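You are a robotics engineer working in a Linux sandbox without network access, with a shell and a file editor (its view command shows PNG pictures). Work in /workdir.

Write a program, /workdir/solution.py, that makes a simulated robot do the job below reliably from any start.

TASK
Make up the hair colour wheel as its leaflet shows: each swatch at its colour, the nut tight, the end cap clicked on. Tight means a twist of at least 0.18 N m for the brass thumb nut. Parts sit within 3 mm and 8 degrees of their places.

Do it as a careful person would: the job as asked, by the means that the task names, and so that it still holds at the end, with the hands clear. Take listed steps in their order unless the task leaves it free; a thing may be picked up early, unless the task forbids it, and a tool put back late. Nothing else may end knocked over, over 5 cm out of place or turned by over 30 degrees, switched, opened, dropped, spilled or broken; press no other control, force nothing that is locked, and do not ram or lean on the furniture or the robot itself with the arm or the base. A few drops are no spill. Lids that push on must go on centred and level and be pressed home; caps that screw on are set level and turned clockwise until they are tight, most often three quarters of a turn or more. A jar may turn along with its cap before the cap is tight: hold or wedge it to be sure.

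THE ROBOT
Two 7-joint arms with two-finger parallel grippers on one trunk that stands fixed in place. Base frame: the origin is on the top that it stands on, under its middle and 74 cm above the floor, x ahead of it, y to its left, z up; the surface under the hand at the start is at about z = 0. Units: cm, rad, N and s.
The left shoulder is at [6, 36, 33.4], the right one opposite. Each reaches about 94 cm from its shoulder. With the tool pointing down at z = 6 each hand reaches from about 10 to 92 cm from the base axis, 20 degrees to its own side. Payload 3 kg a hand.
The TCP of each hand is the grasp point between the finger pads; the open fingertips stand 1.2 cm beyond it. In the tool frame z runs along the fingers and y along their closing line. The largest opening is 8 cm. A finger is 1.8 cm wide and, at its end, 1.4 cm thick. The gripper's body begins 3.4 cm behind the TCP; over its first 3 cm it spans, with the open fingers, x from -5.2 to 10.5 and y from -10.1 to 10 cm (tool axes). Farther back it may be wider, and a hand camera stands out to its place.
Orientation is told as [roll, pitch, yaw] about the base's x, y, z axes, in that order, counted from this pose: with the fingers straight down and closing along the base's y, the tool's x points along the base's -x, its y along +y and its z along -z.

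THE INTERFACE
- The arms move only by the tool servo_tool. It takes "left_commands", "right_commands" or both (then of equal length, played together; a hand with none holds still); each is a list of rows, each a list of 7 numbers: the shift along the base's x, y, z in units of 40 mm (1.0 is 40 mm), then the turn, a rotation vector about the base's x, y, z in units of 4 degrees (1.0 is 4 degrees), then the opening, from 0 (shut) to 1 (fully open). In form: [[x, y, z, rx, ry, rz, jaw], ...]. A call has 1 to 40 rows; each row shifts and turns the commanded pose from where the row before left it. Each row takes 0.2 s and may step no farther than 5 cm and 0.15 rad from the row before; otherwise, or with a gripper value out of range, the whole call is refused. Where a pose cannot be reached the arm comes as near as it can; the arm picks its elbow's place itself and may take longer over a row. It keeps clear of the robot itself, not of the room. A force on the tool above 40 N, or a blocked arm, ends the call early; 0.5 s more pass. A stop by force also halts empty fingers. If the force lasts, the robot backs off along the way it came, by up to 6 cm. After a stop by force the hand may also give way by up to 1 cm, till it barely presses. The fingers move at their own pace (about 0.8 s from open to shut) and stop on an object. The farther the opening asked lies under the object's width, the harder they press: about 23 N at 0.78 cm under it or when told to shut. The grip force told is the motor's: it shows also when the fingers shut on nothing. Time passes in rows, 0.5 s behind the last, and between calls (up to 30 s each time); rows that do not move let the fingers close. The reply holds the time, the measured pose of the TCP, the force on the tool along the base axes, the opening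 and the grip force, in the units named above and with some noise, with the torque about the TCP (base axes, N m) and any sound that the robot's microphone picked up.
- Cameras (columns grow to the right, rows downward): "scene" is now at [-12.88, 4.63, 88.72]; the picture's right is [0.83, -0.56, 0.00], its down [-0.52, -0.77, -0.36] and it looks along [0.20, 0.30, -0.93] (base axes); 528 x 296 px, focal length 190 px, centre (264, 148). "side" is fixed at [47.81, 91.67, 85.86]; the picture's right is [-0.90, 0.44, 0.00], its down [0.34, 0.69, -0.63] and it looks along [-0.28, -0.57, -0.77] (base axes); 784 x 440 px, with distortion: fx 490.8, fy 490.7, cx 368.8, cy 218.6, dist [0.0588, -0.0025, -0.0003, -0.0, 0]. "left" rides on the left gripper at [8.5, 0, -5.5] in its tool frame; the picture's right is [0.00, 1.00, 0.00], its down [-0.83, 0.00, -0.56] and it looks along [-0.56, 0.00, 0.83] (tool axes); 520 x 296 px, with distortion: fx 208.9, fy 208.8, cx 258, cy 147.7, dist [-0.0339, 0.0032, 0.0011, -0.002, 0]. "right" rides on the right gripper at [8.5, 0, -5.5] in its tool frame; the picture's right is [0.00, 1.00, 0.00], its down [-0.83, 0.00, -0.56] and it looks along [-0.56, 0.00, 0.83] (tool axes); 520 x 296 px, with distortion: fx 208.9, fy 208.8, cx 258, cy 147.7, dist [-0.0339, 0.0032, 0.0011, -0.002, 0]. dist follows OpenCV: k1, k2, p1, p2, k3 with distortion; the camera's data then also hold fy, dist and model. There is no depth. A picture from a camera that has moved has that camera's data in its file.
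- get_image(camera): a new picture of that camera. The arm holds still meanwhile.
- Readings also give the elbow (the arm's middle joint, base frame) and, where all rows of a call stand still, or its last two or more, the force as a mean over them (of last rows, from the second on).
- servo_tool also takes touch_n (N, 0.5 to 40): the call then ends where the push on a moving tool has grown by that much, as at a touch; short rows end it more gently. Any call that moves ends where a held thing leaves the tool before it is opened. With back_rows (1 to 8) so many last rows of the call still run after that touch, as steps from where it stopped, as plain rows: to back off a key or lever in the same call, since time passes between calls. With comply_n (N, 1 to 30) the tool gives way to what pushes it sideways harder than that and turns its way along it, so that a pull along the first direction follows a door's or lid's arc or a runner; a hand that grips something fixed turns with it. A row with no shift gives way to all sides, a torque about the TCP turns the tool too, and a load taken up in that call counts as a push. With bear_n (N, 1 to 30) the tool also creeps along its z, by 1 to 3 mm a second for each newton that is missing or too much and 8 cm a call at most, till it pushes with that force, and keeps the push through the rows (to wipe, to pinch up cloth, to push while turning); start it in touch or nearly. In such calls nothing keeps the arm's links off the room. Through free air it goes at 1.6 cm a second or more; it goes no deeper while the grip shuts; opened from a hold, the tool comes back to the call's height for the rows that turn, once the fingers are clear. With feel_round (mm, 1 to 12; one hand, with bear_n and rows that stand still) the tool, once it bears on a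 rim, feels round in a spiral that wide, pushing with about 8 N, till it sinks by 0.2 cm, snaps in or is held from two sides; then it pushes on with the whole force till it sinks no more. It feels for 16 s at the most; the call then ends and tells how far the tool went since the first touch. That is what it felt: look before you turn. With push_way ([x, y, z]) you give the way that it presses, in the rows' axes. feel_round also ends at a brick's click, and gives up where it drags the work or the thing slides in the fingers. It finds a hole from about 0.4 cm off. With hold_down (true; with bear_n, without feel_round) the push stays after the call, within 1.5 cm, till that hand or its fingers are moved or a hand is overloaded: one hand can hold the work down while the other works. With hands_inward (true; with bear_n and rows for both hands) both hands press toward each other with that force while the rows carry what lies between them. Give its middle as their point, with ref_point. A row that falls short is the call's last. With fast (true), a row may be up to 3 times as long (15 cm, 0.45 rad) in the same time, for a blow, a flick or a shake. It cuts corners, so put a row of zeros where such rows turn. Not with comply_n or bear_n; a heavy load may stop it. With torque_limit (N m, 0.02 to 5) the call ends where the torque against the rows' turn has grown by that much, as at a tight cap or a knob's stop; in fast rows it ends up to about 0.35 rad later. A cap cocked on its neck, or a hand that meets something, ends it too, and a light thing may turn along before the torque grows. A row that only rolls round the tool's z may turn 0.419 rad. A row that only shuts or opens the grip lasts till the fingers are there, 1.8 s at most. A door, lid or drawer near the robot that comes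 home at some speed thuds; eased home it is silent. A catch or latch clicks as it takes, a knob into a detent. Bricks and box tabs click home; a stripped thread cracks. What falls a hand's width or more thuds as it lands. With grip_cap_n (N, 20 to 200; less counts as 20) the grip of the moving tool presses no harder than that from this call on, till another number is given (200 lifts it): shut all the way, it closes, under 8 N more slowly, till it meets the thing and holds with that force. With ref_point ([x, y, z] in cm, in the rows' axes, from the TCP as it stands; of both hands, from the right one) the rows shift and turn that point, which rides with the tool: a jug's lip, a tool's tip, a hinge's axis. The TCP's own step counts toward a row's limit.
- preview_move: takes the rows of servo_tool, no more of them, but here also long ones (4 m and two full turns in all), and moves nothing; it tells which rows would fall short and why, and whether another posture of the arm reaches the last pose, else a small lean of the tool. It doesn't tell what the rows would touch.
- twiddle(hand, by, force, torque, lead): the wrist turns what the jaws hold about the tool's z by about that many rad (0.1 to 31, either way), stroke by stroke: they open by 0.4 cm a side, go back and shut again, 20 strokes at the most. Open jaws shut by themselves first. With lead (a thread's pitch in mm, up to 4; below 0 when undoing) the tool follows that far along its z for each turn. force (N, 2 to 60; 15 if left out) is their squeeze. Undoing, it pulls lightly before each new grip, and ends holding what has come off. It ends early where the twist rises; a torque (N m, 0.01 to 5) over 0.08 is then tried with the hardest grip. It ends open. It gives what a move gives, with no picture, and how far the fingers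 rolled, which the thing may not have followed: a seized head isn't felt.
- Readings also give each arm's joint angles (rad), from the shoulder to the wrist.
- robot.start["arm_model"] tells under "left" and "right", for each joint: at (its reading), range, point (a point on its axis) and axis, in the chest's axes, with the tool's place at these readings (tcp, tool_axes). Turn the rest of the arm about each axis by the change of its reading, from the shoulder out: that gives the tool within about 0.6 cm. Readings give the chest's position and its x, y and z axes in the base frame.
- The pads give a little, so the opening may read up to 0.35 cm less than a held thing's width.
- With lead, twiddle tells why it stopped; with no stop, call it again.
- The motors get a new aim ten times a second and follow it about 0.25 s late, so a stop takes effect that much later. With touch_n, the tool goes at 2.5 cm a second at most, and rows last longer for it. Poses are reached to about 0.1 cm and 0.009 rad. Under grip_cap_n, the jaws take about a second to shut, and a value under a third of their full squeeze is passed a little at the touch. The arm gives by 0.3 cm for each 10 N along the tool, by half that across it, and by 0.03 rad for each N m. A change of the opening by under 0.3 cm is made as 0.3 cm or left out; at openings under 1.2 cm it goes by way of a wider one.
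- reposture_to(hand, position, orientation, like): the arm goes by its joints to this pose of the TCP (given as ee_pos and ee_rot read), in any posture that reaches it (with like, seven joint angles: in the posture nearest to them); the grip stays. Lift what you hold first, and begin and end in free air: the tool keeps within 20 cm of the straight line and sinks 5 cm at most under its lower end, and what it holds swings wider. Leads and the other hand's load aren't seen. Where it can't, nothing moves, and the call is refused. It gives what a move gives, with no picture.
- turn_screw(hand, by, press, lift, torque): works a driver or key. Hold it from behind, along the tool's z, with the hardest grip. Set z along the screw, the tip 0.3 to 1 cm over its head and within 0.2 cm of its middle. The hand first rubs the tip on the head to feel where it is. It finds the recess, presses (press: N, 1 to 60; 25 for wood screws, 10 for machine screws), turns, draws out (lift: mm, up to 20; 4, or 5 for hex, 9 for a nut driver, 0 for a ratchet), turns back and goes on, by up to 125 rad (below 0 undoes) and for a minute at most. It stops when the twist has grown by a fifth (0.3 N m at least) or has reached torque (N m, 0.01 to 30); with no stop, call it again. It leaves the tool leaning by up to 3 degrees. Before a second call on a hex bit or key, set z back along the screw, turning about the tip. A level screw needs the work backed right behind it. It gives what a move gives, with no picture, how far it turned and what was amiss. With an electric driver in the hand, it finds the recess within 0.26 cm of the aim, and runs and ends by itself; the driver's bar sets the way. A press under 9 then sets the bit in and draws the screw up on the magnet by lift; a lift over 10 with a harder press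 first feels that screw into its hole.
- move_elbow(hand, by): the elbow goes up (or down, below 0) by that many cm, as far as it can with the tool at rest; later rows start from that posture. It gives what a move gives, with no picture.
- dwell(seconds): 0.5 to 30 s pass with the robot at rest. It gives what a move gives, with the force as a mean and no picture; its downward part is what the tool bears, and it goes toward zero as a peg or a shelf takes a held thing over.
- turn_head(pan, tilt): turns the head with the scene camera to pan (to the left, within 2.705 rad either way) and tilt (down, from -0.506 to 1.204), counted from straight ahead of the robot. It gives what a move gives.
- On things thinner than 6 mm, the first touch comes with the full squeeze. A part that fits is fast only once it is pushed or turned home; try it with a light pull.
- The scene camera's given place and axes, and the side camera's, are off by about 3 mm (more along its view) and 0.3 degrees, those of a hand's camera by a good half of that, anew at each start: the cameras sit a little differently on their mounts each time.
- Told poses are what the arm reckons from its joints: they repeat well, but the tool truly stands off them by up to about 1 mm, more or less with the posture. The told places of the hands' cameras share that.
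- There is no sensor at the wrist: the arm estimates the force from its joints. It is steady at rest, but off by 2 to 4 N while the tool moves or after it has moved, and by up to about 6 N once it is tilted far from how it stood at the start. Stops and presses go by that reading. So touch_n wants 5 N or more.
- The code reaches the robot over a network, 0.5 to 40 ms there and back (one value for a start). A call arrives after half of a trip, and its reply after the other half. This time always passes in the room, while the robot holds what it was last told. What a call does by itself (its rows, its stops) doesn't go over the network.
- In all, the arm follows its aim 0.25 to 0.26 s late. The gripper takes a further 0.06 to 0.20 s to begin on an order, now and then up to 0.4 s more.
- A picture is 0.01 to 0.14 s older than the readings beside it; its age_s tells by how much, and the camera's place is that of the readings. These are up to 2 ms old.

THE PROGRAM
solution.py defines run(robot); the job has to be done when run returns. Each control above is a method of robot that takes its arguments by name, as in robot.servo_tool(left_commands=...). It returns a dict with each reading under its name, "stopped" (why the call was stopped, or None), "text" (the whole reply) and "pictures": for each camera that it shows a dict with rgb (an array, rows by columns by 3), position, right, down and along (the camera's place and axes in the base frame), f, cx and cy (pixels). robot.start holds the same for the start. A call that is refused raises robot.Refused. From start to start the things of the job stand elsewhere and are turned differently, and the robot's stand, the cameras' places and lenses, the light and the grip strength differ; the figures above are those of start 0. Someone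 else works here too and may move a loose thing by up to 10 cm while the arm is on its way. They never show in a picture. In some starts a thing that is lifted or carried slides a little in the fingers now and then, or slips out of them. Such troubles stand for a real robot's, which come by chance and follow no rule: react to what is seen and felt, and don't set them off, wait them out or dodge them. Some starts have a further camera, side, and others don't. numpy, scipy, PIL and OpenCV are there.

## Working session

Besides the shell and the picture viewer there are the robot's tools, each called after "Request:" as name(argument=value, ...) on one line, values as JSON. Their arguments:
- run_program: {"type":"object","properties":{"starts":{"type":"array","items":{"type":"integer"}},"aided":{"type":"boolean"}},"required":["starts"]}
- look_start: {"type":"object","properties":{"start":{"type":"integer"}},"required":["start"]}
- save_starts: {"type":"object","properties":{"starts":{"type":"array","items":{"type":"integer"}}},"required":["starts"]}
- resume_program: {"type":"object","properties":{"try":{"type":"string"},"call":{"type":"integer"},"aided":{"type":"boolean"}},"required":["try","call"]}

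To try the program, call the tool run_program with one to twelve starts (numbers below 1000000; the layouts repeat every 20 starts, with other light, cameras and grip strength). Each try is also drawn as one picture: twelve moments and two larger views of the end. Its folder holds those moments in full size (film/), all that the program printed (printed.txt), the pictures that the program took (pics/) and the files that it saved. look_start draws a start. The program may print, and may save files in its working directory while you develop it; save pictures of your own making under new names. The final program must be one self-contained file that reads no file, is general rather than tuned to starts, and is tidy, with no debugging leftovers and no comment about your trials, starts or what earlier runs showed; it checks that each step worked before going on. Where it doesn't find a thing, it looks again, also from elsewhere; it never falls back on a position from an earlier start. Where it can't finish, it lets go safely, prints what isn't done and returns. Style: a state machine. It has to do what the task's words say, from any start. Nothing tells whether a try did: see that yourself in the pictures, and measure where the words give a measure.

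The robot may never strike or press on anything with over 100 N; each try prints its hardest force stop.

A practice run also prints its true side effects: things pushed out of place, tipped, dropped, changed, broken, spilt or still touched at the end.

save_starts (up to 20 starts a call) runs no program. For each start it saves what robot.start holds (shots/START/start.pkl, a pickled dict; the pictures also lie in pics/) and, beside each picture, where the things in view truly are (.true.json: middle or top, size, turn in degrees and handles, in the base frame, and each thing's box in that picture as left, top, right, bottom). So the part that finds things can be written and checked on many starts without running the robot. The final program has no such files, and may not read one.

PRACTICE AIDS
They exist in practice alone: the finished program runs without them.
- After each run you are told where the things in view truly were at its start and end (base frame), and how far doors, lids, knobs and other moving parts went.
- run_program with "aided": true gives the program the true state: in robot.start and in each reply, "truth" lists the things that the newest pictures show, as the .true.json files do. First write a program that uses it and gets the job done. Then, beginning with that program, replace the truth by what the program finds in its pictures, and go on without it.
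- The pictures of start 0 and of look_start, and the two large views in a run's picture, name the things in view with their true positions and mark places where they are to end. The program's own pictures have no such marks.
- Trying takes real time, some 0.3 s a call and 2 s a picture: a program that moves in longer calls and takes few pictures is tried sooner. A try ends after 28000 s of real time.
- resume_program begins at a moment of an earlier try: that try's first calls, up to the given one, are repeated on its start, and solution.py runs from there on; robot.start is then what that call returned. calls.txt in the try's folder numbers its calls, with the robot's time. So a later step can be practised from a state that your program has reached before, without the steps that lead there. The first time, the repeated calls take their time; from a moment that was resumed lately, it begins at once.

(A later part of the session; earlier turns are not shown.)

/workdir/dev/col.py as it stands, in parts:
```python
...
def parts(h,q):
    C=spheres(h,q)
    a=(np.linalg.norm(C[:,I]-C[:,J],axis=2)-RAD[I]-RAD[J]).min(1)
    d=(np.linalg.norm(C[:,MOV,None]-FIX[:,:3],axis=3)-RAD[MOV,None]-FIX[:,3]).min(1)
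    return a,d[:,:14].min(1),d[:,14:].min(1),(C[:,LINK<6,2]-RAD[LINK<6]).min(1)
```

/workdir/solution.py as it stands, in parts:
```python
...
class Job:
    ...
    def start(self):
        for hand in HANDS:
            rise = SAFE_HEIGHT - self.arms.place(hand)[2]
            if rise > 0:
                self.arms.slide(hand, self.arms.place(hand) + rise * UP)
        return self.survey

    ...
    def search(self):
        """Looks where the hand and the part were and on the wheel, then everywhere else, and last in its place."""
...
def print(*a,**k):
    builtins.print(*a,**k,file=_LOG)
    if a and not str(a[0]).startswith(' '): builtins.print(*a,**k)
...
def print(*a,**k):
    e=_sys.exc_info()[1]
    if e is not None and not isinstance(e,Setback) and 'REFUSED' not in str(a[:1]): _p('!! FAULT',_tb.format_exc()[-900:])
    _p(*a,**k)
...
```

View /workdir/runs/060_start242/film.png

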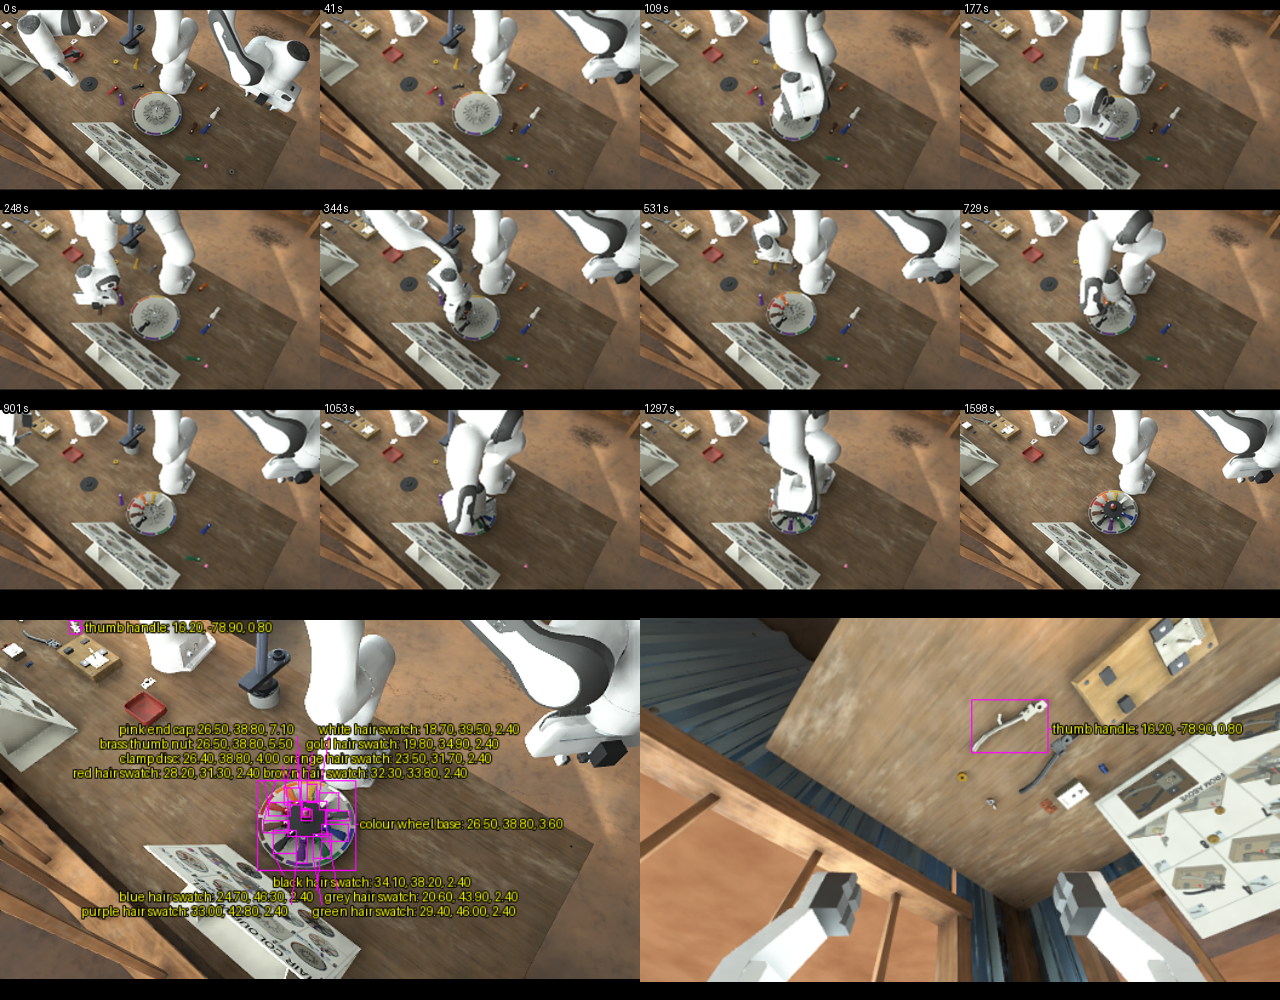

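```bash
cd /workdir; cat src/40_picture.py src/45_parts.py
```

```text
# --------------------------------------------------------------------------------------
# Pictures from a hand's camera, and fitting known edges to them
# --------------------------------------------------------------------------------------

def box(xs, ys, zs):
    return np.array([(x, y, z) for x in xs for y in ys for z in zs], float)


def chain(points):
    """The edges (n, 2, 3) that join a row of points."""
    points = np.asarray(points, float)
    return np.stack([points[:-1], points[1:]], 1)


def arc(radius, height, start=0.0, end=2 * np.pi, count=17):
    angles = np.linspace(start, end, count)
    return np.column_stack([radius * np.cos(angles), radius * np.sin(angles), np.full(count, height)])


def placed(points, poses):
    """Points of a model (..., 3), put at each of some poses (x, y, yaw, z)."""
    moved = np.einsum("nij,...j->n...i", rot_z(poses[:, 2]), points)
    return moved + poses[:, [0, 1, 3]].reshape(-1, *[1] * (moved.ndim - 2), 3)


def climb(score, start, steps, spans):
    """Maximises score(candidates, span) by trying ever finer grids round the best candidate."""
    best = np.array(start, float)
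    grid = np.stack(np.meshgrid(*[np.arange(-2, 3) * step if step else [0] for step in steps]), -1)
    for level, span in enumerate(spans):
        candidates = best + grid.reshape(-1, len(best)) * 0.5 ** level
        best = candidates[np.argmax(score(candidates, span))]
    return best


def smooth(tones, mask, usual):
    """The mean of the masked pixels round each pixel; far from them, the usual tones."""
    weights = mask.astype(np.float32)[..., None]
    sums = cv2.resize(np.dstack([tones * weights, weights]), None, fx=1 / 8, fy=1 / 8, interpolation=cv2.INTER_AREA)
    sums = cv2.resize(cv2.GaussianBlur(sums, (0, 0), 3.5), mask.shape[::-1])
    return ((sums[..., :3] + 1e-3 * usual) / (sums[..., 3:] + 1e-3)).astype(np.float32)


def both_fingers(points, gap):
    """Points given from one finger's pad, in the tool's frame for both fingers."""
    points = points + [0, gap / 2, 0]
    return [points, points * MIRROR]


FINGER_SOLIDS = (box((-1.1, 1.1), (-0.15, 1.7), (-0.8, 1.35)),
                 np.vstack([box((-1.2, 1.2), (0.7, 1.9), (-0.5,)), box((-1.4, 1.4), (1.2, 4.2), (-3.4,))]))


FINGER_EDGES = np.vstack([
    chain([(0.9, 0.1, 0.98), (0.9, 0.88, 0.98), (0.9, 0.88, -0.52), (-0.9, 0.88, -0.52), (-0.9, 0.1, -0.52)]),
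    chain([(0.9, 0.88, 0.98), (0.9, 1.45, 0.98), (0.9, 1.45, -0.52)]),
    [[(0.9, 0.0, -0.52), (0.9, 0.88, -0.52)], [(0.9, 1.54, -0.52), (0.9, 2.54, -2.0)],
     [(-0.92, 0.76, -0.52), (-0.92, 1.53, -2.0)]]])
# Colours are told as tones: the logarithms of brightness, red over green and green over blue.
TONE_AXES = np.array([[1 / 3, 1 / 3, 1 / 3], [1, -1, 0], [0, 1, -1]], np.float32)
WOOD = np.array([0.17, 0.21])
TABLE_SPOTS = box(np.arange(-5, 55), np.arange(-90, 100), (0,))
EDGE_WEIGHTS = np.array([1.0, 2.0, 2.0])
CELL = 0.2      # cm, of a picture that is laid flat


class Picture:
    def __init__(self, data, place, axes, gap):
        self.data, self.place, self.axes, self.gap = data, place, axes, gap
        self.origin = place + axes @ CAMERA_MOUNT
        self.frame = np.array([data["right"], data["down"], data["along"]], float)
        self.tones = np.log(cv2.GaussianBlur(data["rgb"].astype(np.float32), (0, 0), 0.6) + 15) @ TONE_AXES.T
        self.clear = np.zeros(self.tones.shape[:2], np.float32)     # 1 where the hand hides nothing
        self.clear[2:-2, 2:-2] = 1
        self.hues = self.tones - self.table_tones()

    def project(self, points):
        local = (points - self.origin) @ self.frame.T
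        x, y = np.moveaxis(local[..., :2] / np.maximum(local[..., 2:], 1e-3), -1, 0)
        k1, k2, p1, p2, k3 = self.data.get("dist", np.zeros(5))
        square = np.minimum(x * x + y * y, 4)
        bulge = 1 + square * (k1 + square * (k2 + square * k3))
        x, y = (x * bulge + 2 * p1 * x * y + p2 * (square + 2 * x * x),
                y * bulge + 2 * p2 * x * y + p1 * (square + 2 * y * y))
        pixels = np.stack([x * self.data["f"] + self.data["cx"],
                           y * self.data.get("fy", self.data["f"]) + self.data["cy"]], -1)
        return np.where(square[..., None] < 4, pixels, -1000).astype(np.float32)

    def table_tones(self):
        """What the bare table would look like at each pixel."""
        spots = self.sample(self.tones, self.project(TABLE_SPOTS))
        spots = spots[(abs(spots[:, 1:] - WOOD) < 0.12).all(1)]
        usual = np.median(spots, 0) if len(spots) else np.append(self.tones[..., 0].mean(), WOOD)
        bare = (abs(self.tones[..., 1:] - usual[1:]) < 0.06).all(2)
        return smooth(self.tones, bare, usual)

    def cover(self, corners):
        """The pixels that a convex solid covers."""
        pixels = self.project(corners)
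        pixels = pixels[pixels[:, 0] > -1000].round().astype(np.int32)
        mask = np.zeros(self.clear.shape, np.uint8)
        return (cv2.fillConvexPoly(mask, cv2.convexHull(pixels), 1) if len(pixels) > 2 else mask) > 0

    def hide(self, corners):
        self.clear[self.cover(corners)] = 0

    def mount_error(self):
        """How far the camera sits from its nominal place, in the tool's axes, judged by the fingers."""
        edges = self.place + np.vstack(both_fingers(FINGER_EDGES, self.gap)) @ self.axes.T
        error = climb(lambda shifts, span: self.contrast(edges - (shifts @ self.frame)[:, None, None], span),
                      np.zeros(3), (0.12, 0.12, 0.3), (3, 2, 1.2, 1, 1))
        return error @ self.frame @ self.axes

    def hide_fingers(self):
        for solid in FINGER_SOLIDS:
            for corners in both_fingers(solid, self.gap):
                self.hide(self.place + corners @ self.axes.T)

    @staticmethod
    def sample(image, pixels):
        values = cv2.remap(image, pixels.reshape(len(pixels), -1, 2).astype(np.float32), None, cv2.INTER_LINEAR)
        return values.reshape(pixels.shape[:-1] + image.shape[2:])

    def flat(self, image, middle, reach, cell=CELL):
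        """An image laid on the level plane through a place, as far as reach along x (rows) and y."""
        xs, ys = (cell * np.arange(-count, count + 1) for count in (np.ones(2) * reach / cell).round())
        grid = middle + np.stack(np.broadcast_arrays(xs[:, None], ys, 0), -1)
        return self.sample(image, self.project(grid)), grid

    def contrast(self, edges, span):
        """How well each set of edges (sets, n, 2, 3) lies on steps of colour, taken span pixels to either side."""
        if not edges.size:
            return np.zeros(len(edges))
        share = np.linspace(0.15, 0.85, 5)[:, None]
        pixels = self.project(edges[:, :, :1] * (1 - share) + edges[:, :, 1:] * share)
        run = pixels[:, :, -1:] - pixels[:, :, :1]
        length = np.linalg.norm(run, axis=3, keepdims=True) + 1e-6
        across = span * run[..., ::-1] * [1, -1] / length
        step = self.sample(self.tones, pixels + across) - self.sample(self.tones, pixels - across)
        seen = (self.sample(self.clear, pixels + across) * self.sample(self.clear, pixels - across)).min((0, 2))
        size = np.linalg.norm(step.mean(2) * EDGE_WEIGHTS, axis=2)
        weight = seen * np.sqrt(length.mean((0, 2, 3)))
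        return size / (size + 0.3) @ weight / (weight.sum() + 1e-6)


# --------------------------------------------------------------------------------------
# Finding things in pictures
# --------------------------------------------------------------------------------------

# The tones of things, less those of the table beside them.
TINTS = {"black": (-0.72, -0.17, -0.22), "brown": (-0.32, 0.15, 0.02), "red": (-0.24, 0.8, -0.17),
         "orange": (0.0, 0.45, 0.5), "gold": (0.2, 0.02, 0.61), "white": (0.9, -0.17, -0.18),
         "grey": (0.1, -0.18, -0.24), "blue": (-0.14, -0.45, -0.82), "green": (-0.2, -0.85, 0.13),
         "purple": (-0.08, 0.33, -0.97), "sleeve": (0.3, -0.17, -0.2), "disc": (-0.45, -0.19, -0.23),
         "nut": (-0.1, 0.04, 0.6), "cap": (0.5, 0.27, -0.39), "plate": (0.62, -0.17, -0.16)}
GLARE = np.array([0.85, -0.17, -0.2])
# Only their brightness tells these apart; it keeps within these bounds in light and shade.
SHADES = {"black": (-np.inf, -0.47), "grey": (-0.27, 0.4), "white": (0.55, np.inf)}


def unlikeness(hues, name):
    """How far some hues are from a thing's tint, allowing for glare: over 3 they are of another colour."""
    spread = np.array([0.5 if name in ("sleeve", "nut") else 0.25, 0.08, 0.08])
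    off, wash = (hues - TINTS[name]) / spread, (GLARE - TINTS[name]) / spread
    glare = np.clip(off @ wash / (wash @ wash + 4), -0.3, 0.6)
    return np.linalg.norm(off - glare[..., None] * wash, axis=-1) + 2 * abs(glare)


def likeness(hues, name):
    return np.clip((3 - unlikeness(hues, name)) / 1.5, -1, 1)


def band(pocket):
    """The outline of the coloured band that marks a pocket on the wheel's rim."""
    inner, outer = (arc(radius, PLATE_TOP, pocket * POCKET_STEP - 0.275, pocket * POCKET_STEP + 0.275, 4)
                    for radius in (11.62, 12.58))
    return chain([*inner, *outer[::-1], inner[0]])


BAND_EDGES = np.vstack([band(pocket) for pocket in range(len(COLOURS))])
WHEEL_SPOTS = {colour: arc(12.1, 0, pocket * POCKET_STEP - 0.23, pocket * POCKET_STEP + 0.23, 5)
               for pocket, colour in enumerate(COLOURS)}
WHEEL_SPOTS["plate"] = np.vstack([arc(radius, 0, -POCKET_STEP / 2, -9.5 * POCKET_STEP, 10) for radius in (9, 12.1)])


def find_wheel(picture, near, reach):
    """Looks for the ring of coloured bands within reach of a place: (how well it fits, pose)."""
    cell, border = 0.4, 31
    middle = np.append(near[:2], PLATE_TOP)
    hues, grid = picture.flat(picture.hues, middle, np.add(reach, border * cell), cell)
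    seen = picture.flat(picture.clear, middle, np.add(reach, border * cell), cell)[0] == 1
    votes = {name: np.zeros(seen.shape, np.float32) for name in WHEEL_SPOTS}
    for name, vote in votes.items():
        vote[seen] = likeness(hues[seen], name)
    rows, columns = np.subtract(seen.shape, 2 * border)
    best = (-np.inf, None)
    for yaw in np.radians(np.arange(0, 360, 4)):
        tally = np.zeros((rows, columns), np.float32)
        for name, spots in WHEEL_SPOTS.items():
            for i, j, _ in (spots @ rot_z(yaw).T / cell).round().astype(int) + border:
                tally += votes[name][i:i + rows, j:j + columns]
        if tally.max() > best[0]:
            i, j = np.unravel_index(tally.argmax(), tally.shape)
            best = (tally.max(), (*grid[i + border, j + border, :2], yaw, 0))
    x, y, yaw, _ = climb(lambda poses, span: picture.contrast(placed(BAND_EDGES, poses), span),
                         best[1], (0.2, 0.2, 0.02, 0.16), (3, 2, 1.5, 1, 1))
    return best[0] / sum(map(len, WHEEL_SPOTS.values())), Pose(np.array([x, y, 0.0]), yaw)


def leaflet_spots(inset):
    """Spots along the leaflet's front and side edges, so far inside them."""
    half = LEAFLET_WIDTH / 2 - inset
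    upward = np.array([np.sin(LEAFLET_LEAN), 0, np.cos(LEAFLET_LEAN)])
    front = [max(inset, 0) * upward + (min(inset, 0), y, 0) for y in np.linspace(-18, 18, 13)]
    sides = [length * way + (0, y, 0) for way in (upward, heading(0)) for y in (-half, half) for length in (2, 4, 6, 8)]
    return np.array(front + sides)


def find_leaflet(pictures, wheel):
    """Fits the edges of the leaflet that stands behind the wheel: (how well it fits, pose)."""
    papers = [picture.clear * (unlikeness(picture.hues, "white") < 2) for picture in pictures]

    def score(poses, span):
        total = 0
        for picture, paper in zip(pictures, papers):
            inside, outside = (picture.project(placed(leaflet_spots(inset), poses)) for inset in (span, -span))
            step = picture.sample(paper, inside) - picture.sample(paper, outside)
            total = total + step * picture.sample(picture.clear, inside) * picture.sample(picture.clear, outside)
        return np.clip(total, -1, 1).mean(1)

    poses = np.array([(*(wheel.place[:2] + (x, y)), yaw, 0) for x in np.arange(12, 32, 1.5)
                      for y in np.arange(-24, 25, 1.5) for yaw in np.radians(np.arange(-15, 16, 5))])
    best = climb(score, poses[np.argmax(score(poses, 1.2))], (0.6, 0.6, 0.03, 0), (0.8, 0.5, 0.3))
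    return score(best[None], 0.8)[0], Pose(np.append(best[:2], 0), best[2])


def drum(*rings):
    return np.vstack([arc(radius, height)[:-1] for radius, height in rings])


def tuft(*sections):
    """A stretch of hair through some oval sections (x, half width, height of the middle, half thickness)."""
    return np.array([(x, wide * np.cos(angle), z + thick * np.sin(angle))
                     for x, wide, z, thick in sections for angle in np.radians(np.arange(0, 360, 45))])


class Shape(NamedTuple):
    solids: list        # the corners of convex pieces
    faces: list         # (edges, normal) of faces whose edges show
    spots: np.ndarray   # where its colour shows
    size: float         # how far it reaches from its middle
    middle: float = 0.0  # along its heading


def swatch_shape(roll):
    part = SWATCHES[0]
    head = part.tipped(box((-1.2, 1.2), (-0.72, 0.72), (0, 1.6)), roll)
    hair = part.tipped(tuft((1.2, 0.58, 0.93, 0.33), (4.6, 1.3, 0.42, 0.44), (5.65, 0.92, 0.12, 0.1)), roll)
    top = head[head[:, 2] > head[:, 2].mean()][[0, 1, 3, 2, 0]]
    spots = (head + head.mean(0)) / 2 if roll else np.vstack([
        box((-0.85, 0.85), (-0.3, 0, 0.3), (1.6,)), box((1.9,), (-0.2, 0.2), (1.05,)),
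        box((2.8,), (-0.4, 0, 0.4), (0.85,)), box((3.7, 4.6), (-0.5, 0, 0.5), (0.55,))])
    return Shape([head, hair], [(chain(top), UP)], spots, 3.5, SWATCH_MIDDLE)


def round_shape(part, roll):
    drums, circles, ring = PROFILES[part]
    up = rot_x(roll * np.pi / 2) @ UP
    faces = [(chain(part.tipped(arc(radius, height), roll)), up if height else -up) for radius, height in circles]
    solids = [part.tipped(drum(*rings), roll) for rings in drums]
    if part.is_round(roll):
        return Shape(solids, faces, arc(*ring)[:-1], part.radius)
    return Shape(solids, faces, box(*[(-0.4, 0, 0.4)] * 2, (part.radius,)), part.radius + 0.3)


# Circles (radius, height): of the drums that make up a part, on its two faces, and where its colour shows.
PROFILES = {
    SLEEVE: ([[(1.1, 0), (1.1, 1.6)]], [(1.1, 1.6), (0.44, 1.6), (1.1, 0), (0.44, 0)], (0.77, 1.6)),
    DISC: ([[(5, 0), (5, 0.4)], [(1.7, 0.4), (1.7, 1.6)]], [(1.7, 1.6), (0.44, 1.6)], (3.8, 0.4)),
    NUT: ([[(1.4, 0.5), (1.4, 1.4)], [(0.85, 0), (0.85, 0.5)]],
          [(1.35, 1.4), (0.42, 1.4), (0.85, 0), (0.42, 0)], (0.9, 1.4)),
    CAP: ([[(0.85, 0), (0.85, 1.35), (0.5, 1.7)]], [(0.85, 0), (0.42, 0)], (0.6, 1.6))}
SHAPES = {(part, roll): swatch_shape(roll) if part.is_swatch else round_shape(part, roll)
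          for part in PARTS for roll in part.rolls}
# A swatch bears its number on its head, and the other parts have a hole.
MARK_SPOTS = box(np.linspace(-0.75, 0.75, 9), np.linspace(-0.4, 0.4, 5), (0,))
DARK_MARKS = ("white", "gold", "sleeve", "disc", "nut", "cap")


class Sighting(NamedTuple):
    doubt: float
    part: Part
    pose: Pose
    picture: Picture

    def overlaps(self, part, pose):
        mine, theirs = self.part.footprint(self.pose), part.footprint(pose)
        return (cdist(mine[:, :2], theirs[:, :2]) < 0.7 * np.maximum(mine[:, 3:], theirs[:, 3]) + 0.4).any()


def distance_to(mask):
    return cv2.distanceTransform((~mask).astype(np.uint8), cv2.DIST_L2, 5) * CELL


class Chart:
    """A picture laid flat round a place: 1 where something stands out, -1 where nothing does, 0 if unknown."""

    def __init__(self, picture, marks, grid):
        self.picture, self.marks, self.grid = picture, marks, grid
        too_big = distance_to(distance_to(self.marks < 0) > 6.5) < 6.7
        self.marks[too_big] = 0

    @staticmethod
    def marks_of(difference):
        threshold = np.maximum(1.4, 0.4 * cv2.dilate(difference, np.ones((5, 5))))
        marks = np.clip(3 * (difference / threshold - 1), -1, 1).astype(np.float32)
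        return cv2.morphologyEx(marks, cv2.MORPH_CLOSE, np.ones((3, 3)))

    @classmethod
    def of_table(cls, picture, middle, reach):
        """Shows what is unlike the table."""
        marks = cls.marks_of(np.linalg.norm(picture.hues / (0.35, 0.05, 0.06), axis=2)) * picture.clear
        return cls(picture, *picture.flat(marks, np.append(middle[:2], 0.7), reach + 10))

    @classmethod
    def of_change(cls, picture, wheel, earlier_picture, earlier_wheel):
        """Shows what has changed on the wheel between two pictures from above it."""
        hues, grid = picture.flat(picture.hues, wheel.place + (PLATE_TOP + 0.7) * UP, WHEEL_RADIUS + 12)
        pixels = earlier_picture.project(earlier_wheel.carry((grid - wheel.place) @ rot_z(wheel.yaw)))
        earlier = Picture.sample(earlier_picture.hues, pixels)
        seen = Picture.sample(earlier_picture.clear, pixels) * Picture.sample(picture.clear, picture.project(grid))
        hues -= np.median((hues - earlier)[np.linalg.norm(grid - wheel.place, axis=2) < WHEEL_RADIUS], 0)
        low, high = cv2.erode(earlier, np.ones((3, 3))), cv2.dilate(earlier, np.ones((3, 3)))
        difference = np.linalg.norm((hues - np.clip(hues, low, high)) / (0.07, 0.04, 0.04), axis=2)
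        return cls(picture, cls.marks_of(difference * (seen == 1)) * seen, grid)

    def blobs(self):
        """The cells and half widths of what stands out."""
        solid = cv2.GaussianBlur(np.where(self.marks == 0, -0.2, self.marks), (0, 0), 0.4 / CELL) > -0.1
        depth = cv2.GaussianBlur(distance_to(~solid), (0, 0), 1)
        peaks = (depth == cv2.dilate(depth, np.ones((15, 15)))) & (depth > 0.35)
        border = round(10 / CELL)
        return [(i, j, depth[i, j]) for i, j in np.argwhere(peaks[border:-border, border:-border]) + border]

    def matches(self, part, roll, i, j):
        """Where a part best covers a blob, and no more, either way round: (fit, pose)."""
        shape = SHAPES[part, roll]
        count = round((shape.size + 2.8) / CELL)
        wide = count + round((1 + shape.middle) / CELL)
        patch = self.marks[i - wide:i + wide + 1, j - wide:j + wide + 1]
        level, origin = self.grid[i, j], self.picture.origin
        found = []
        for yaw in np.radians([0] if part.is_round(roll) else np.arange(0, 360, 10)):
            pose = Pose(level - 0.7 * UP - shape.middle * heading(yaw), yaw)
            stencil = np.zeros((2 * count + 1,) * 2, np.uint8)
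            for corners in shape.solids:
                rays = pose.carry(corners) - origin
                cells = (origin + rays * (level - origin)[2] / rays[:, 2:] - level) / CELL + count
                cv2.fillConvexPoly(stencil, cv2.convexHull(cells[:, 1::-1].round().astype(np.int32)), 1)
            fringe = abs(distance_to(stencil > 0) - 0.45) < 0.35
            kernel = stencil / stencil.sum() - fringe / fringe.sum()
            fits = cv2.matchTemplate(patch, kernel.astype(np.float32), cv2.TM_CCORR) / 2
            shift = (np.unravel_index(fits.argmax(), fits.shape) - np.array(fits.shape) // 2) * CELL
            found.append((fits.max(), Pose(pose.place + np.append(shift, 0), yaw, roll)))
        found.sort(key=lambda entry: -entry[0])
        return found[:1] + [entry for entry in found if np.cos(entry[1].yaw - found[0][1].yaw) < 0][:1]

    def sightings(self, wanted, upset=None):
        """Every way of taking something that stands out for one of some parts; one of them may have tipped."""
        kinds = [([part for part in kind if part in wanted], 0) for kind in (SWATCHES, [SLEEVE], [DISC], [NUT], [CAP])]
        kinds += [([upset], roll) for roll in (upset.rolls[1:] if upset else ())]
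        found = []
        for i, j, depth in self.blobs():
            for parts, roll in kinds:
                if parts and (len(wanted) == 1 or (depth > 2.4) == (DISC in parts)):
                    found += [Sighting(1 - fit + odd, part, pose, self.picture)
                              for fit, pose in self.matches(parts[0], roll, i, j)
                              for part, odd in zip(parts, oddness(self.picture, parts, pose))]
        return [sighting for sighting in found if sighting.doubt < 1]


def oddness(picture, parts, pose):
    """How unlike each of some parts of one shape a thing is, by its colour and the mark on its top."""
    shape = SHAPES[parts[0], pose.roll]
    pixels = picture.project(pose.carry(shape.spots))
    hues = picture.sample(picture.hues, pixels)[picture.sample(picture.clear, pixels) == 1]
    if len(hues) < 0.6 * len(pixels):
        return np.full(len(parts), np.inf)
    unglared = np.median(hues[np.argsort(hues[:, 0])[:len(hues) // 2]], 0)
    top = parts[0].top(pose.roll) * UP
    middle = picture.sample(picture.hues, picture.project(pose.carry(MARK_SPOTS + top)))[:, 0]
    light, dark = middle.max() - np.median(middle), np.median(middle) - middle.min()
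    marks = np.array([dark if part.name in DARK_MARKS else light for part in parts])
    marked = pose.roll in {CAP: (2,), NUT: (0, 2)}.get(parts[0], (0,))
    shades = np.array([np.clip(unglared[0], *SHADES.get(part.name, (-np.inf, np.inf))) for part in parts])
    return (np.array([unlikeness(unglared, part.name) / 8 for part in parts])
            + marked * (np.maximum(0.2 - marks, 0) + abs(shades - unglared[0])))


def outline(picture, shape, pose):
    """The edges by which a shape shows at a pose, in its own frame."""
    pixels = [picture.project(pose.carry(corners)) for corners in shape.solids]
    sight = (picture.origin - pose.place) @ rot_z(pose.yaw)
    edges = [rim for rim, normal in shape.faces if normal @ sight > 0.25 * np.linalg.norm(sight)]
    for corners, own in zip(shape.solids, pixels):
        order = cv2.convexHull(own, returnPoints=False)[:, 0]
        rim = chain(corners[np.append(order, order[0])])
        middles = picture.project(pose.carry(rim.mean(1))).tolist()
        edges.append(rim[[all(cv2.pointPolygonTest(cv2.convexHull(hull), middle, False) < 0
                              for hull in pixels if hull is not own) for middle in middles]])
    return np.vstack(edges)


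def refine(pictures, part, pose, rough=False):
    """Fits a part's edges to some pictures, from a pose that is nearly or only roughly right."""
    edges = [outline(picture, SHAPES[part, pose.roll], pose) for picture in pictures]

    def score(poses, span):
        return sum(picture.contrast(placed(own, poses), span) for picture, own in zip(pictures, edges))

    free_height = pose.on_wheel and len(pictures) > 1
    steps = np.array([0.2, 0.2, 0 if part.is_round(pose.roll) else 0.05, 0.2 * free_height])
    best = (*pose.place[:2], pose.yaw, pose.place[2])
    if rough:
        best = climb(score, best, 2 * steps, (5, 2.5))
    x, y, yaw, z = climb(score, best, steps, (2.5, 1.5, 1, 1, 1))
    return Pose(np.array([x, y, z]), yaw, pose.roll)


def sharpness(picture, part, pose):
    """How clearly a picture shows a part's edges at a pose, from 0 to 1."""
    return picture.contrast(pose.carry(outline(picture, SHAPES[part, pose.roll], pose))[None], 1.2)[0]


def fitness(pictures, part, pose):
    """How well some pictures show a part at a pose, by its edges, colour and mark."""
    return np.mean([sharpness(picture, part, pose) - 0.4 * min(oddness(picture, [part], pose)[0], 1)
                    for picture in pictures])


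def make_out(pictures, part, near, levels):
    """Tries every way in which a part may lie near a pose, at some levels; returns the one that fits best."""
    middle = SHAPES[part, 0].middle

    def guesses(pose, level, roll):
        """A swatch may point the other way from the same head, or lie end for end."""
        ways = ([(0, 0)] if part.is_round(roll) else [(0, 0), (0, 180), (2 * middle, 180)] if part.is_swatch
                else [(0, turn) for turn in range(0, 360, 45)])
        return [Pose(pose.carry([ahead, 0, level - pose.place[2]]), pose.yaw + np.radians(turn), roll)
                for ahead, turn in ways]

    found = []
    for _ in range(2):
        poses = [refine(pictures, part, guess, rough=True)
                 for level in levels for roll in part.rolls for guess in guesses(near, level, roll)]
        found += [(fitness(pictures, part, pose), pose) for pose in poses]
        near = max(found, key=lambda entry: entry[0])[1]
        levels = [near.place[2] * near.on_wheel]
    return near


def number_offset(picture, part, pose):
    """How far the number on a swatch's head is from where it would be at a pose."""
    spots = box(np.arange(-1, 1.01, 0.05), np.arange(-0.5, 0.51, 0.05), (part.height,))
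    ink = picture.sample(picture.tones, picture.project(pose.carry(spots)))[:, 0]
    ink = -ink if part.name in DARK_MARKS else ink
    ink -= np.percentile(ink, 30)
    weights = np.clip(ink / (ink.max() + 1e-6) - 0.4, 1e-6, 0.2)
    return weights @ spots[:, :2] / weights.sum()


def has_slid(picture, part, pose):
    """Whether a held swatch's head shows much better elsewhere between the fingers than at a pose."""
    shape = SHAPES[part, 0]
    edges = pose.carry(outline(picture, shape._replace(solids=shape.solids[:1]), pose))
    shifts = np.linspace(-0.9, 0.9, 37)
    fits = picture.contrast(edges + shifts[:, None, None, None] * picture.axes[:, 0], 1.5)
    return fits.max() > fits[abs(shifts) < 0.26].max() + 0.3


def sits_at(pictures, part, home):
    """Whether some pictures show a part in its place; for a swatch, they are from above."""
    seen = refine(pictures, part, home)
    number = number_offset(pictures[0], part, home) if part.is_swatch else np.zeros(2)
    return (np.linalg.norm(seen.place - home.place) < 0.45 and abs(wrap(seen.yaw - home.yaw)) < 0.14
            and fitness(pictures, part, seen) > (0.36 if part.is_swatch else 0.22)
            and (abs(number) < (0.28, 0.36)).all())
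```

```bash
cd /workdir; for n in sleeve disc; do echo $n; cat runs/0[4-6]*/log.txt 2>/dev/null | grep -i -E "sits [0-9]+ $n" | awk '{s=($0~/True/)?"T":"F"; print s $NF}' | sort | uniq -c | tr '\n' ' ' | sed 's/  */ /g'; echo; done; echo swatches; cat runs/05[4-9]*/log.txt runs/06*/log.txt | grep -E "SITS" | grep -v -E 'sleeve|disc' | awk '{s=($0~/True/)?"T":"F"; printf "%s%.2f\n", s, int($NF*25)/25}' | sort | uniq -c | tr '\n' ' ' | sed 's/  */ /g'
```

```text
sleeve
 1 T0.25 2 T0.27 2 T0.29 8 T0.3 8 T0.31 7 T0.32 9 T0.33 8 T0.34 1 T0.35 2 T0.36 1 T0.37 3 T0.38 1 T0.4 
disc
 1 T0.41 4 T0.42 8 T0.43 9 T0.44 9 T0.45 7 T0.46 8 T0.47 1 T0.48 
swatches
 1 F-0.04 1 F-0.08 1 F-0.12 3 F0.00 13 F0.04 2 F0.12 1 F0.16 1 F0.40 2 F0.44 1 T0.36 6 T0.40 11 T0.44 37 T0.48 58 T0.52 50 T0.56 45 T0.60 67 T0.64 125 T0.68 52 T0.72 
```

```bash
cd /workdir; cat > src/00_head.py <<'E'
"""Makes up the hair colour wheel as its leaflet shows.

The hands' cameras find the wheel, its leaflet and the loose parts. The parts are then fitted in the leaflet's
order: the sleeve, the ten swatches, the disc, the nut and the cap. Each step is checked by sight or by feel, and
a part that has been moved, has slid or has been dropped is looked for and taken anew. Job holds the states.
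"""

import re
from typing import NamedTuple

import cv2
import numpy as np
from scipy.spatial.distance import cdist
from scipy.spatial.transform import Rotation


E
cat src/[0-9]*.py > solution.py; python - <<'E'
import ast,re
s=open('/workdir/solution.py').read();t=ast.parse(s)
print(len(s.splitlines()),'lines; long',[i+1 for i,l in enumerate(s.splitlines()) if len(l)>120],'trail',[i+1 for i,l in enumerate(s.splitlines()) if l!=l.rstrip()],'3blank',[s[:m.start()].count('\n')+1 for m in re.finditer(r'\n\n\n\n',s)])
print([l for l in s.splitlines() if re.search(r'open\(|pickle|truth|print\(|start ?[0-9]|trial|earlier run|TODO',l)])
import builtins
defined=set(dir(builtins))
for n in ast.walk(t):
    if isinstance(n,(ast.FunctionDef,ast.ClassDef)): defined.add(n.name)
    if isinstance(n,ast.arg): defined.add(n.arg)
    if isinstance(n,ast.Name) and isinstance(n.ctx,ast.Store): defined.add(n.id)
    if isinstance(n,ast.alias): defined.add(n.asname or n.name)
    if isinstance(n,ast.ExceptHandler): defined.add(n.name)
print('undefined',{n.id for n in ast.walk(t) if isinstance(n,ast.Name)}-defined)
for f in ast.walk(t):
    if isinstance(f,ast.FunctionDef):
        st={n.id for n in ast.walk(f) if isinstance(n,ast.Name) and isinstance(n.ctx,ast.Store)}|{a.arg for a in f.args.args}
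        ld={n.id for n in ast.walk(f) if isinstance(n,ast.Name) and isinstance(n.ctx,ast.Load)}
        if st-ld-{'_','self'}: print(f.name,st-ld-{'_','self'})
E
sed -n 1,22p solution.py; cp solution.py final_v6.py
```

```text
1986 lines; long [] trail [] 3blank []
['    def footprint(self, pose):', '        return np.vstack([wheel] + [part.footprint(pose) for part, pose in poses.items() if part != without])', '        body, clutter = part.footprint(pose), self.scene.clutter(part)', '        parts = np.vstack([part.footprint(pose) for part, pose in self.scene.loose.items()])', '            off_edge = min(part.footprint(stage)[:, 0].min(), 0)    # the table ends a little behind the robot', '        mine, theirs = self.part.footprint(self.pose), part.footprint(pose)', '        beyond_rim = cdist(part.footprint(near)[:, :2], [self.scene.wheel.place[:2]]) - WHEEL_RADIUS', '                print(f"{self.part.name if self.part else \'start\'}: {setback}")', '                print(setback)', '        print(f"Not done: {\', \'.join(missing)}" if missing else "Done: the wheel is made up.")']
undefined set()
"""Makes up the hair colour wheel as its leaflet shows.

The hands' cameras find the wheel, its leaflet and the loose parts. The parts are then fitted in the leaflet's
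order: the sleeve, the ten swatches, the disc, the nut and the cap. Each step is checked by sight or by feel, and
a part that has been moved, has slid or has been dropped is looked for and taken anew. Job holds the states.
"""

import re
from typing import NamedTuple

import cv2
import numpy as np
from scipy.spatial.distance import cdist
from scipy.spatial.transform import Rotation


# --------------------------------------------------------------------------------------
# Arm geometry
# --------------------------------------------------------------------------------------

HANDS = ("left", "right")
UP = np.array([0.0, 0.0, 1.0])
```

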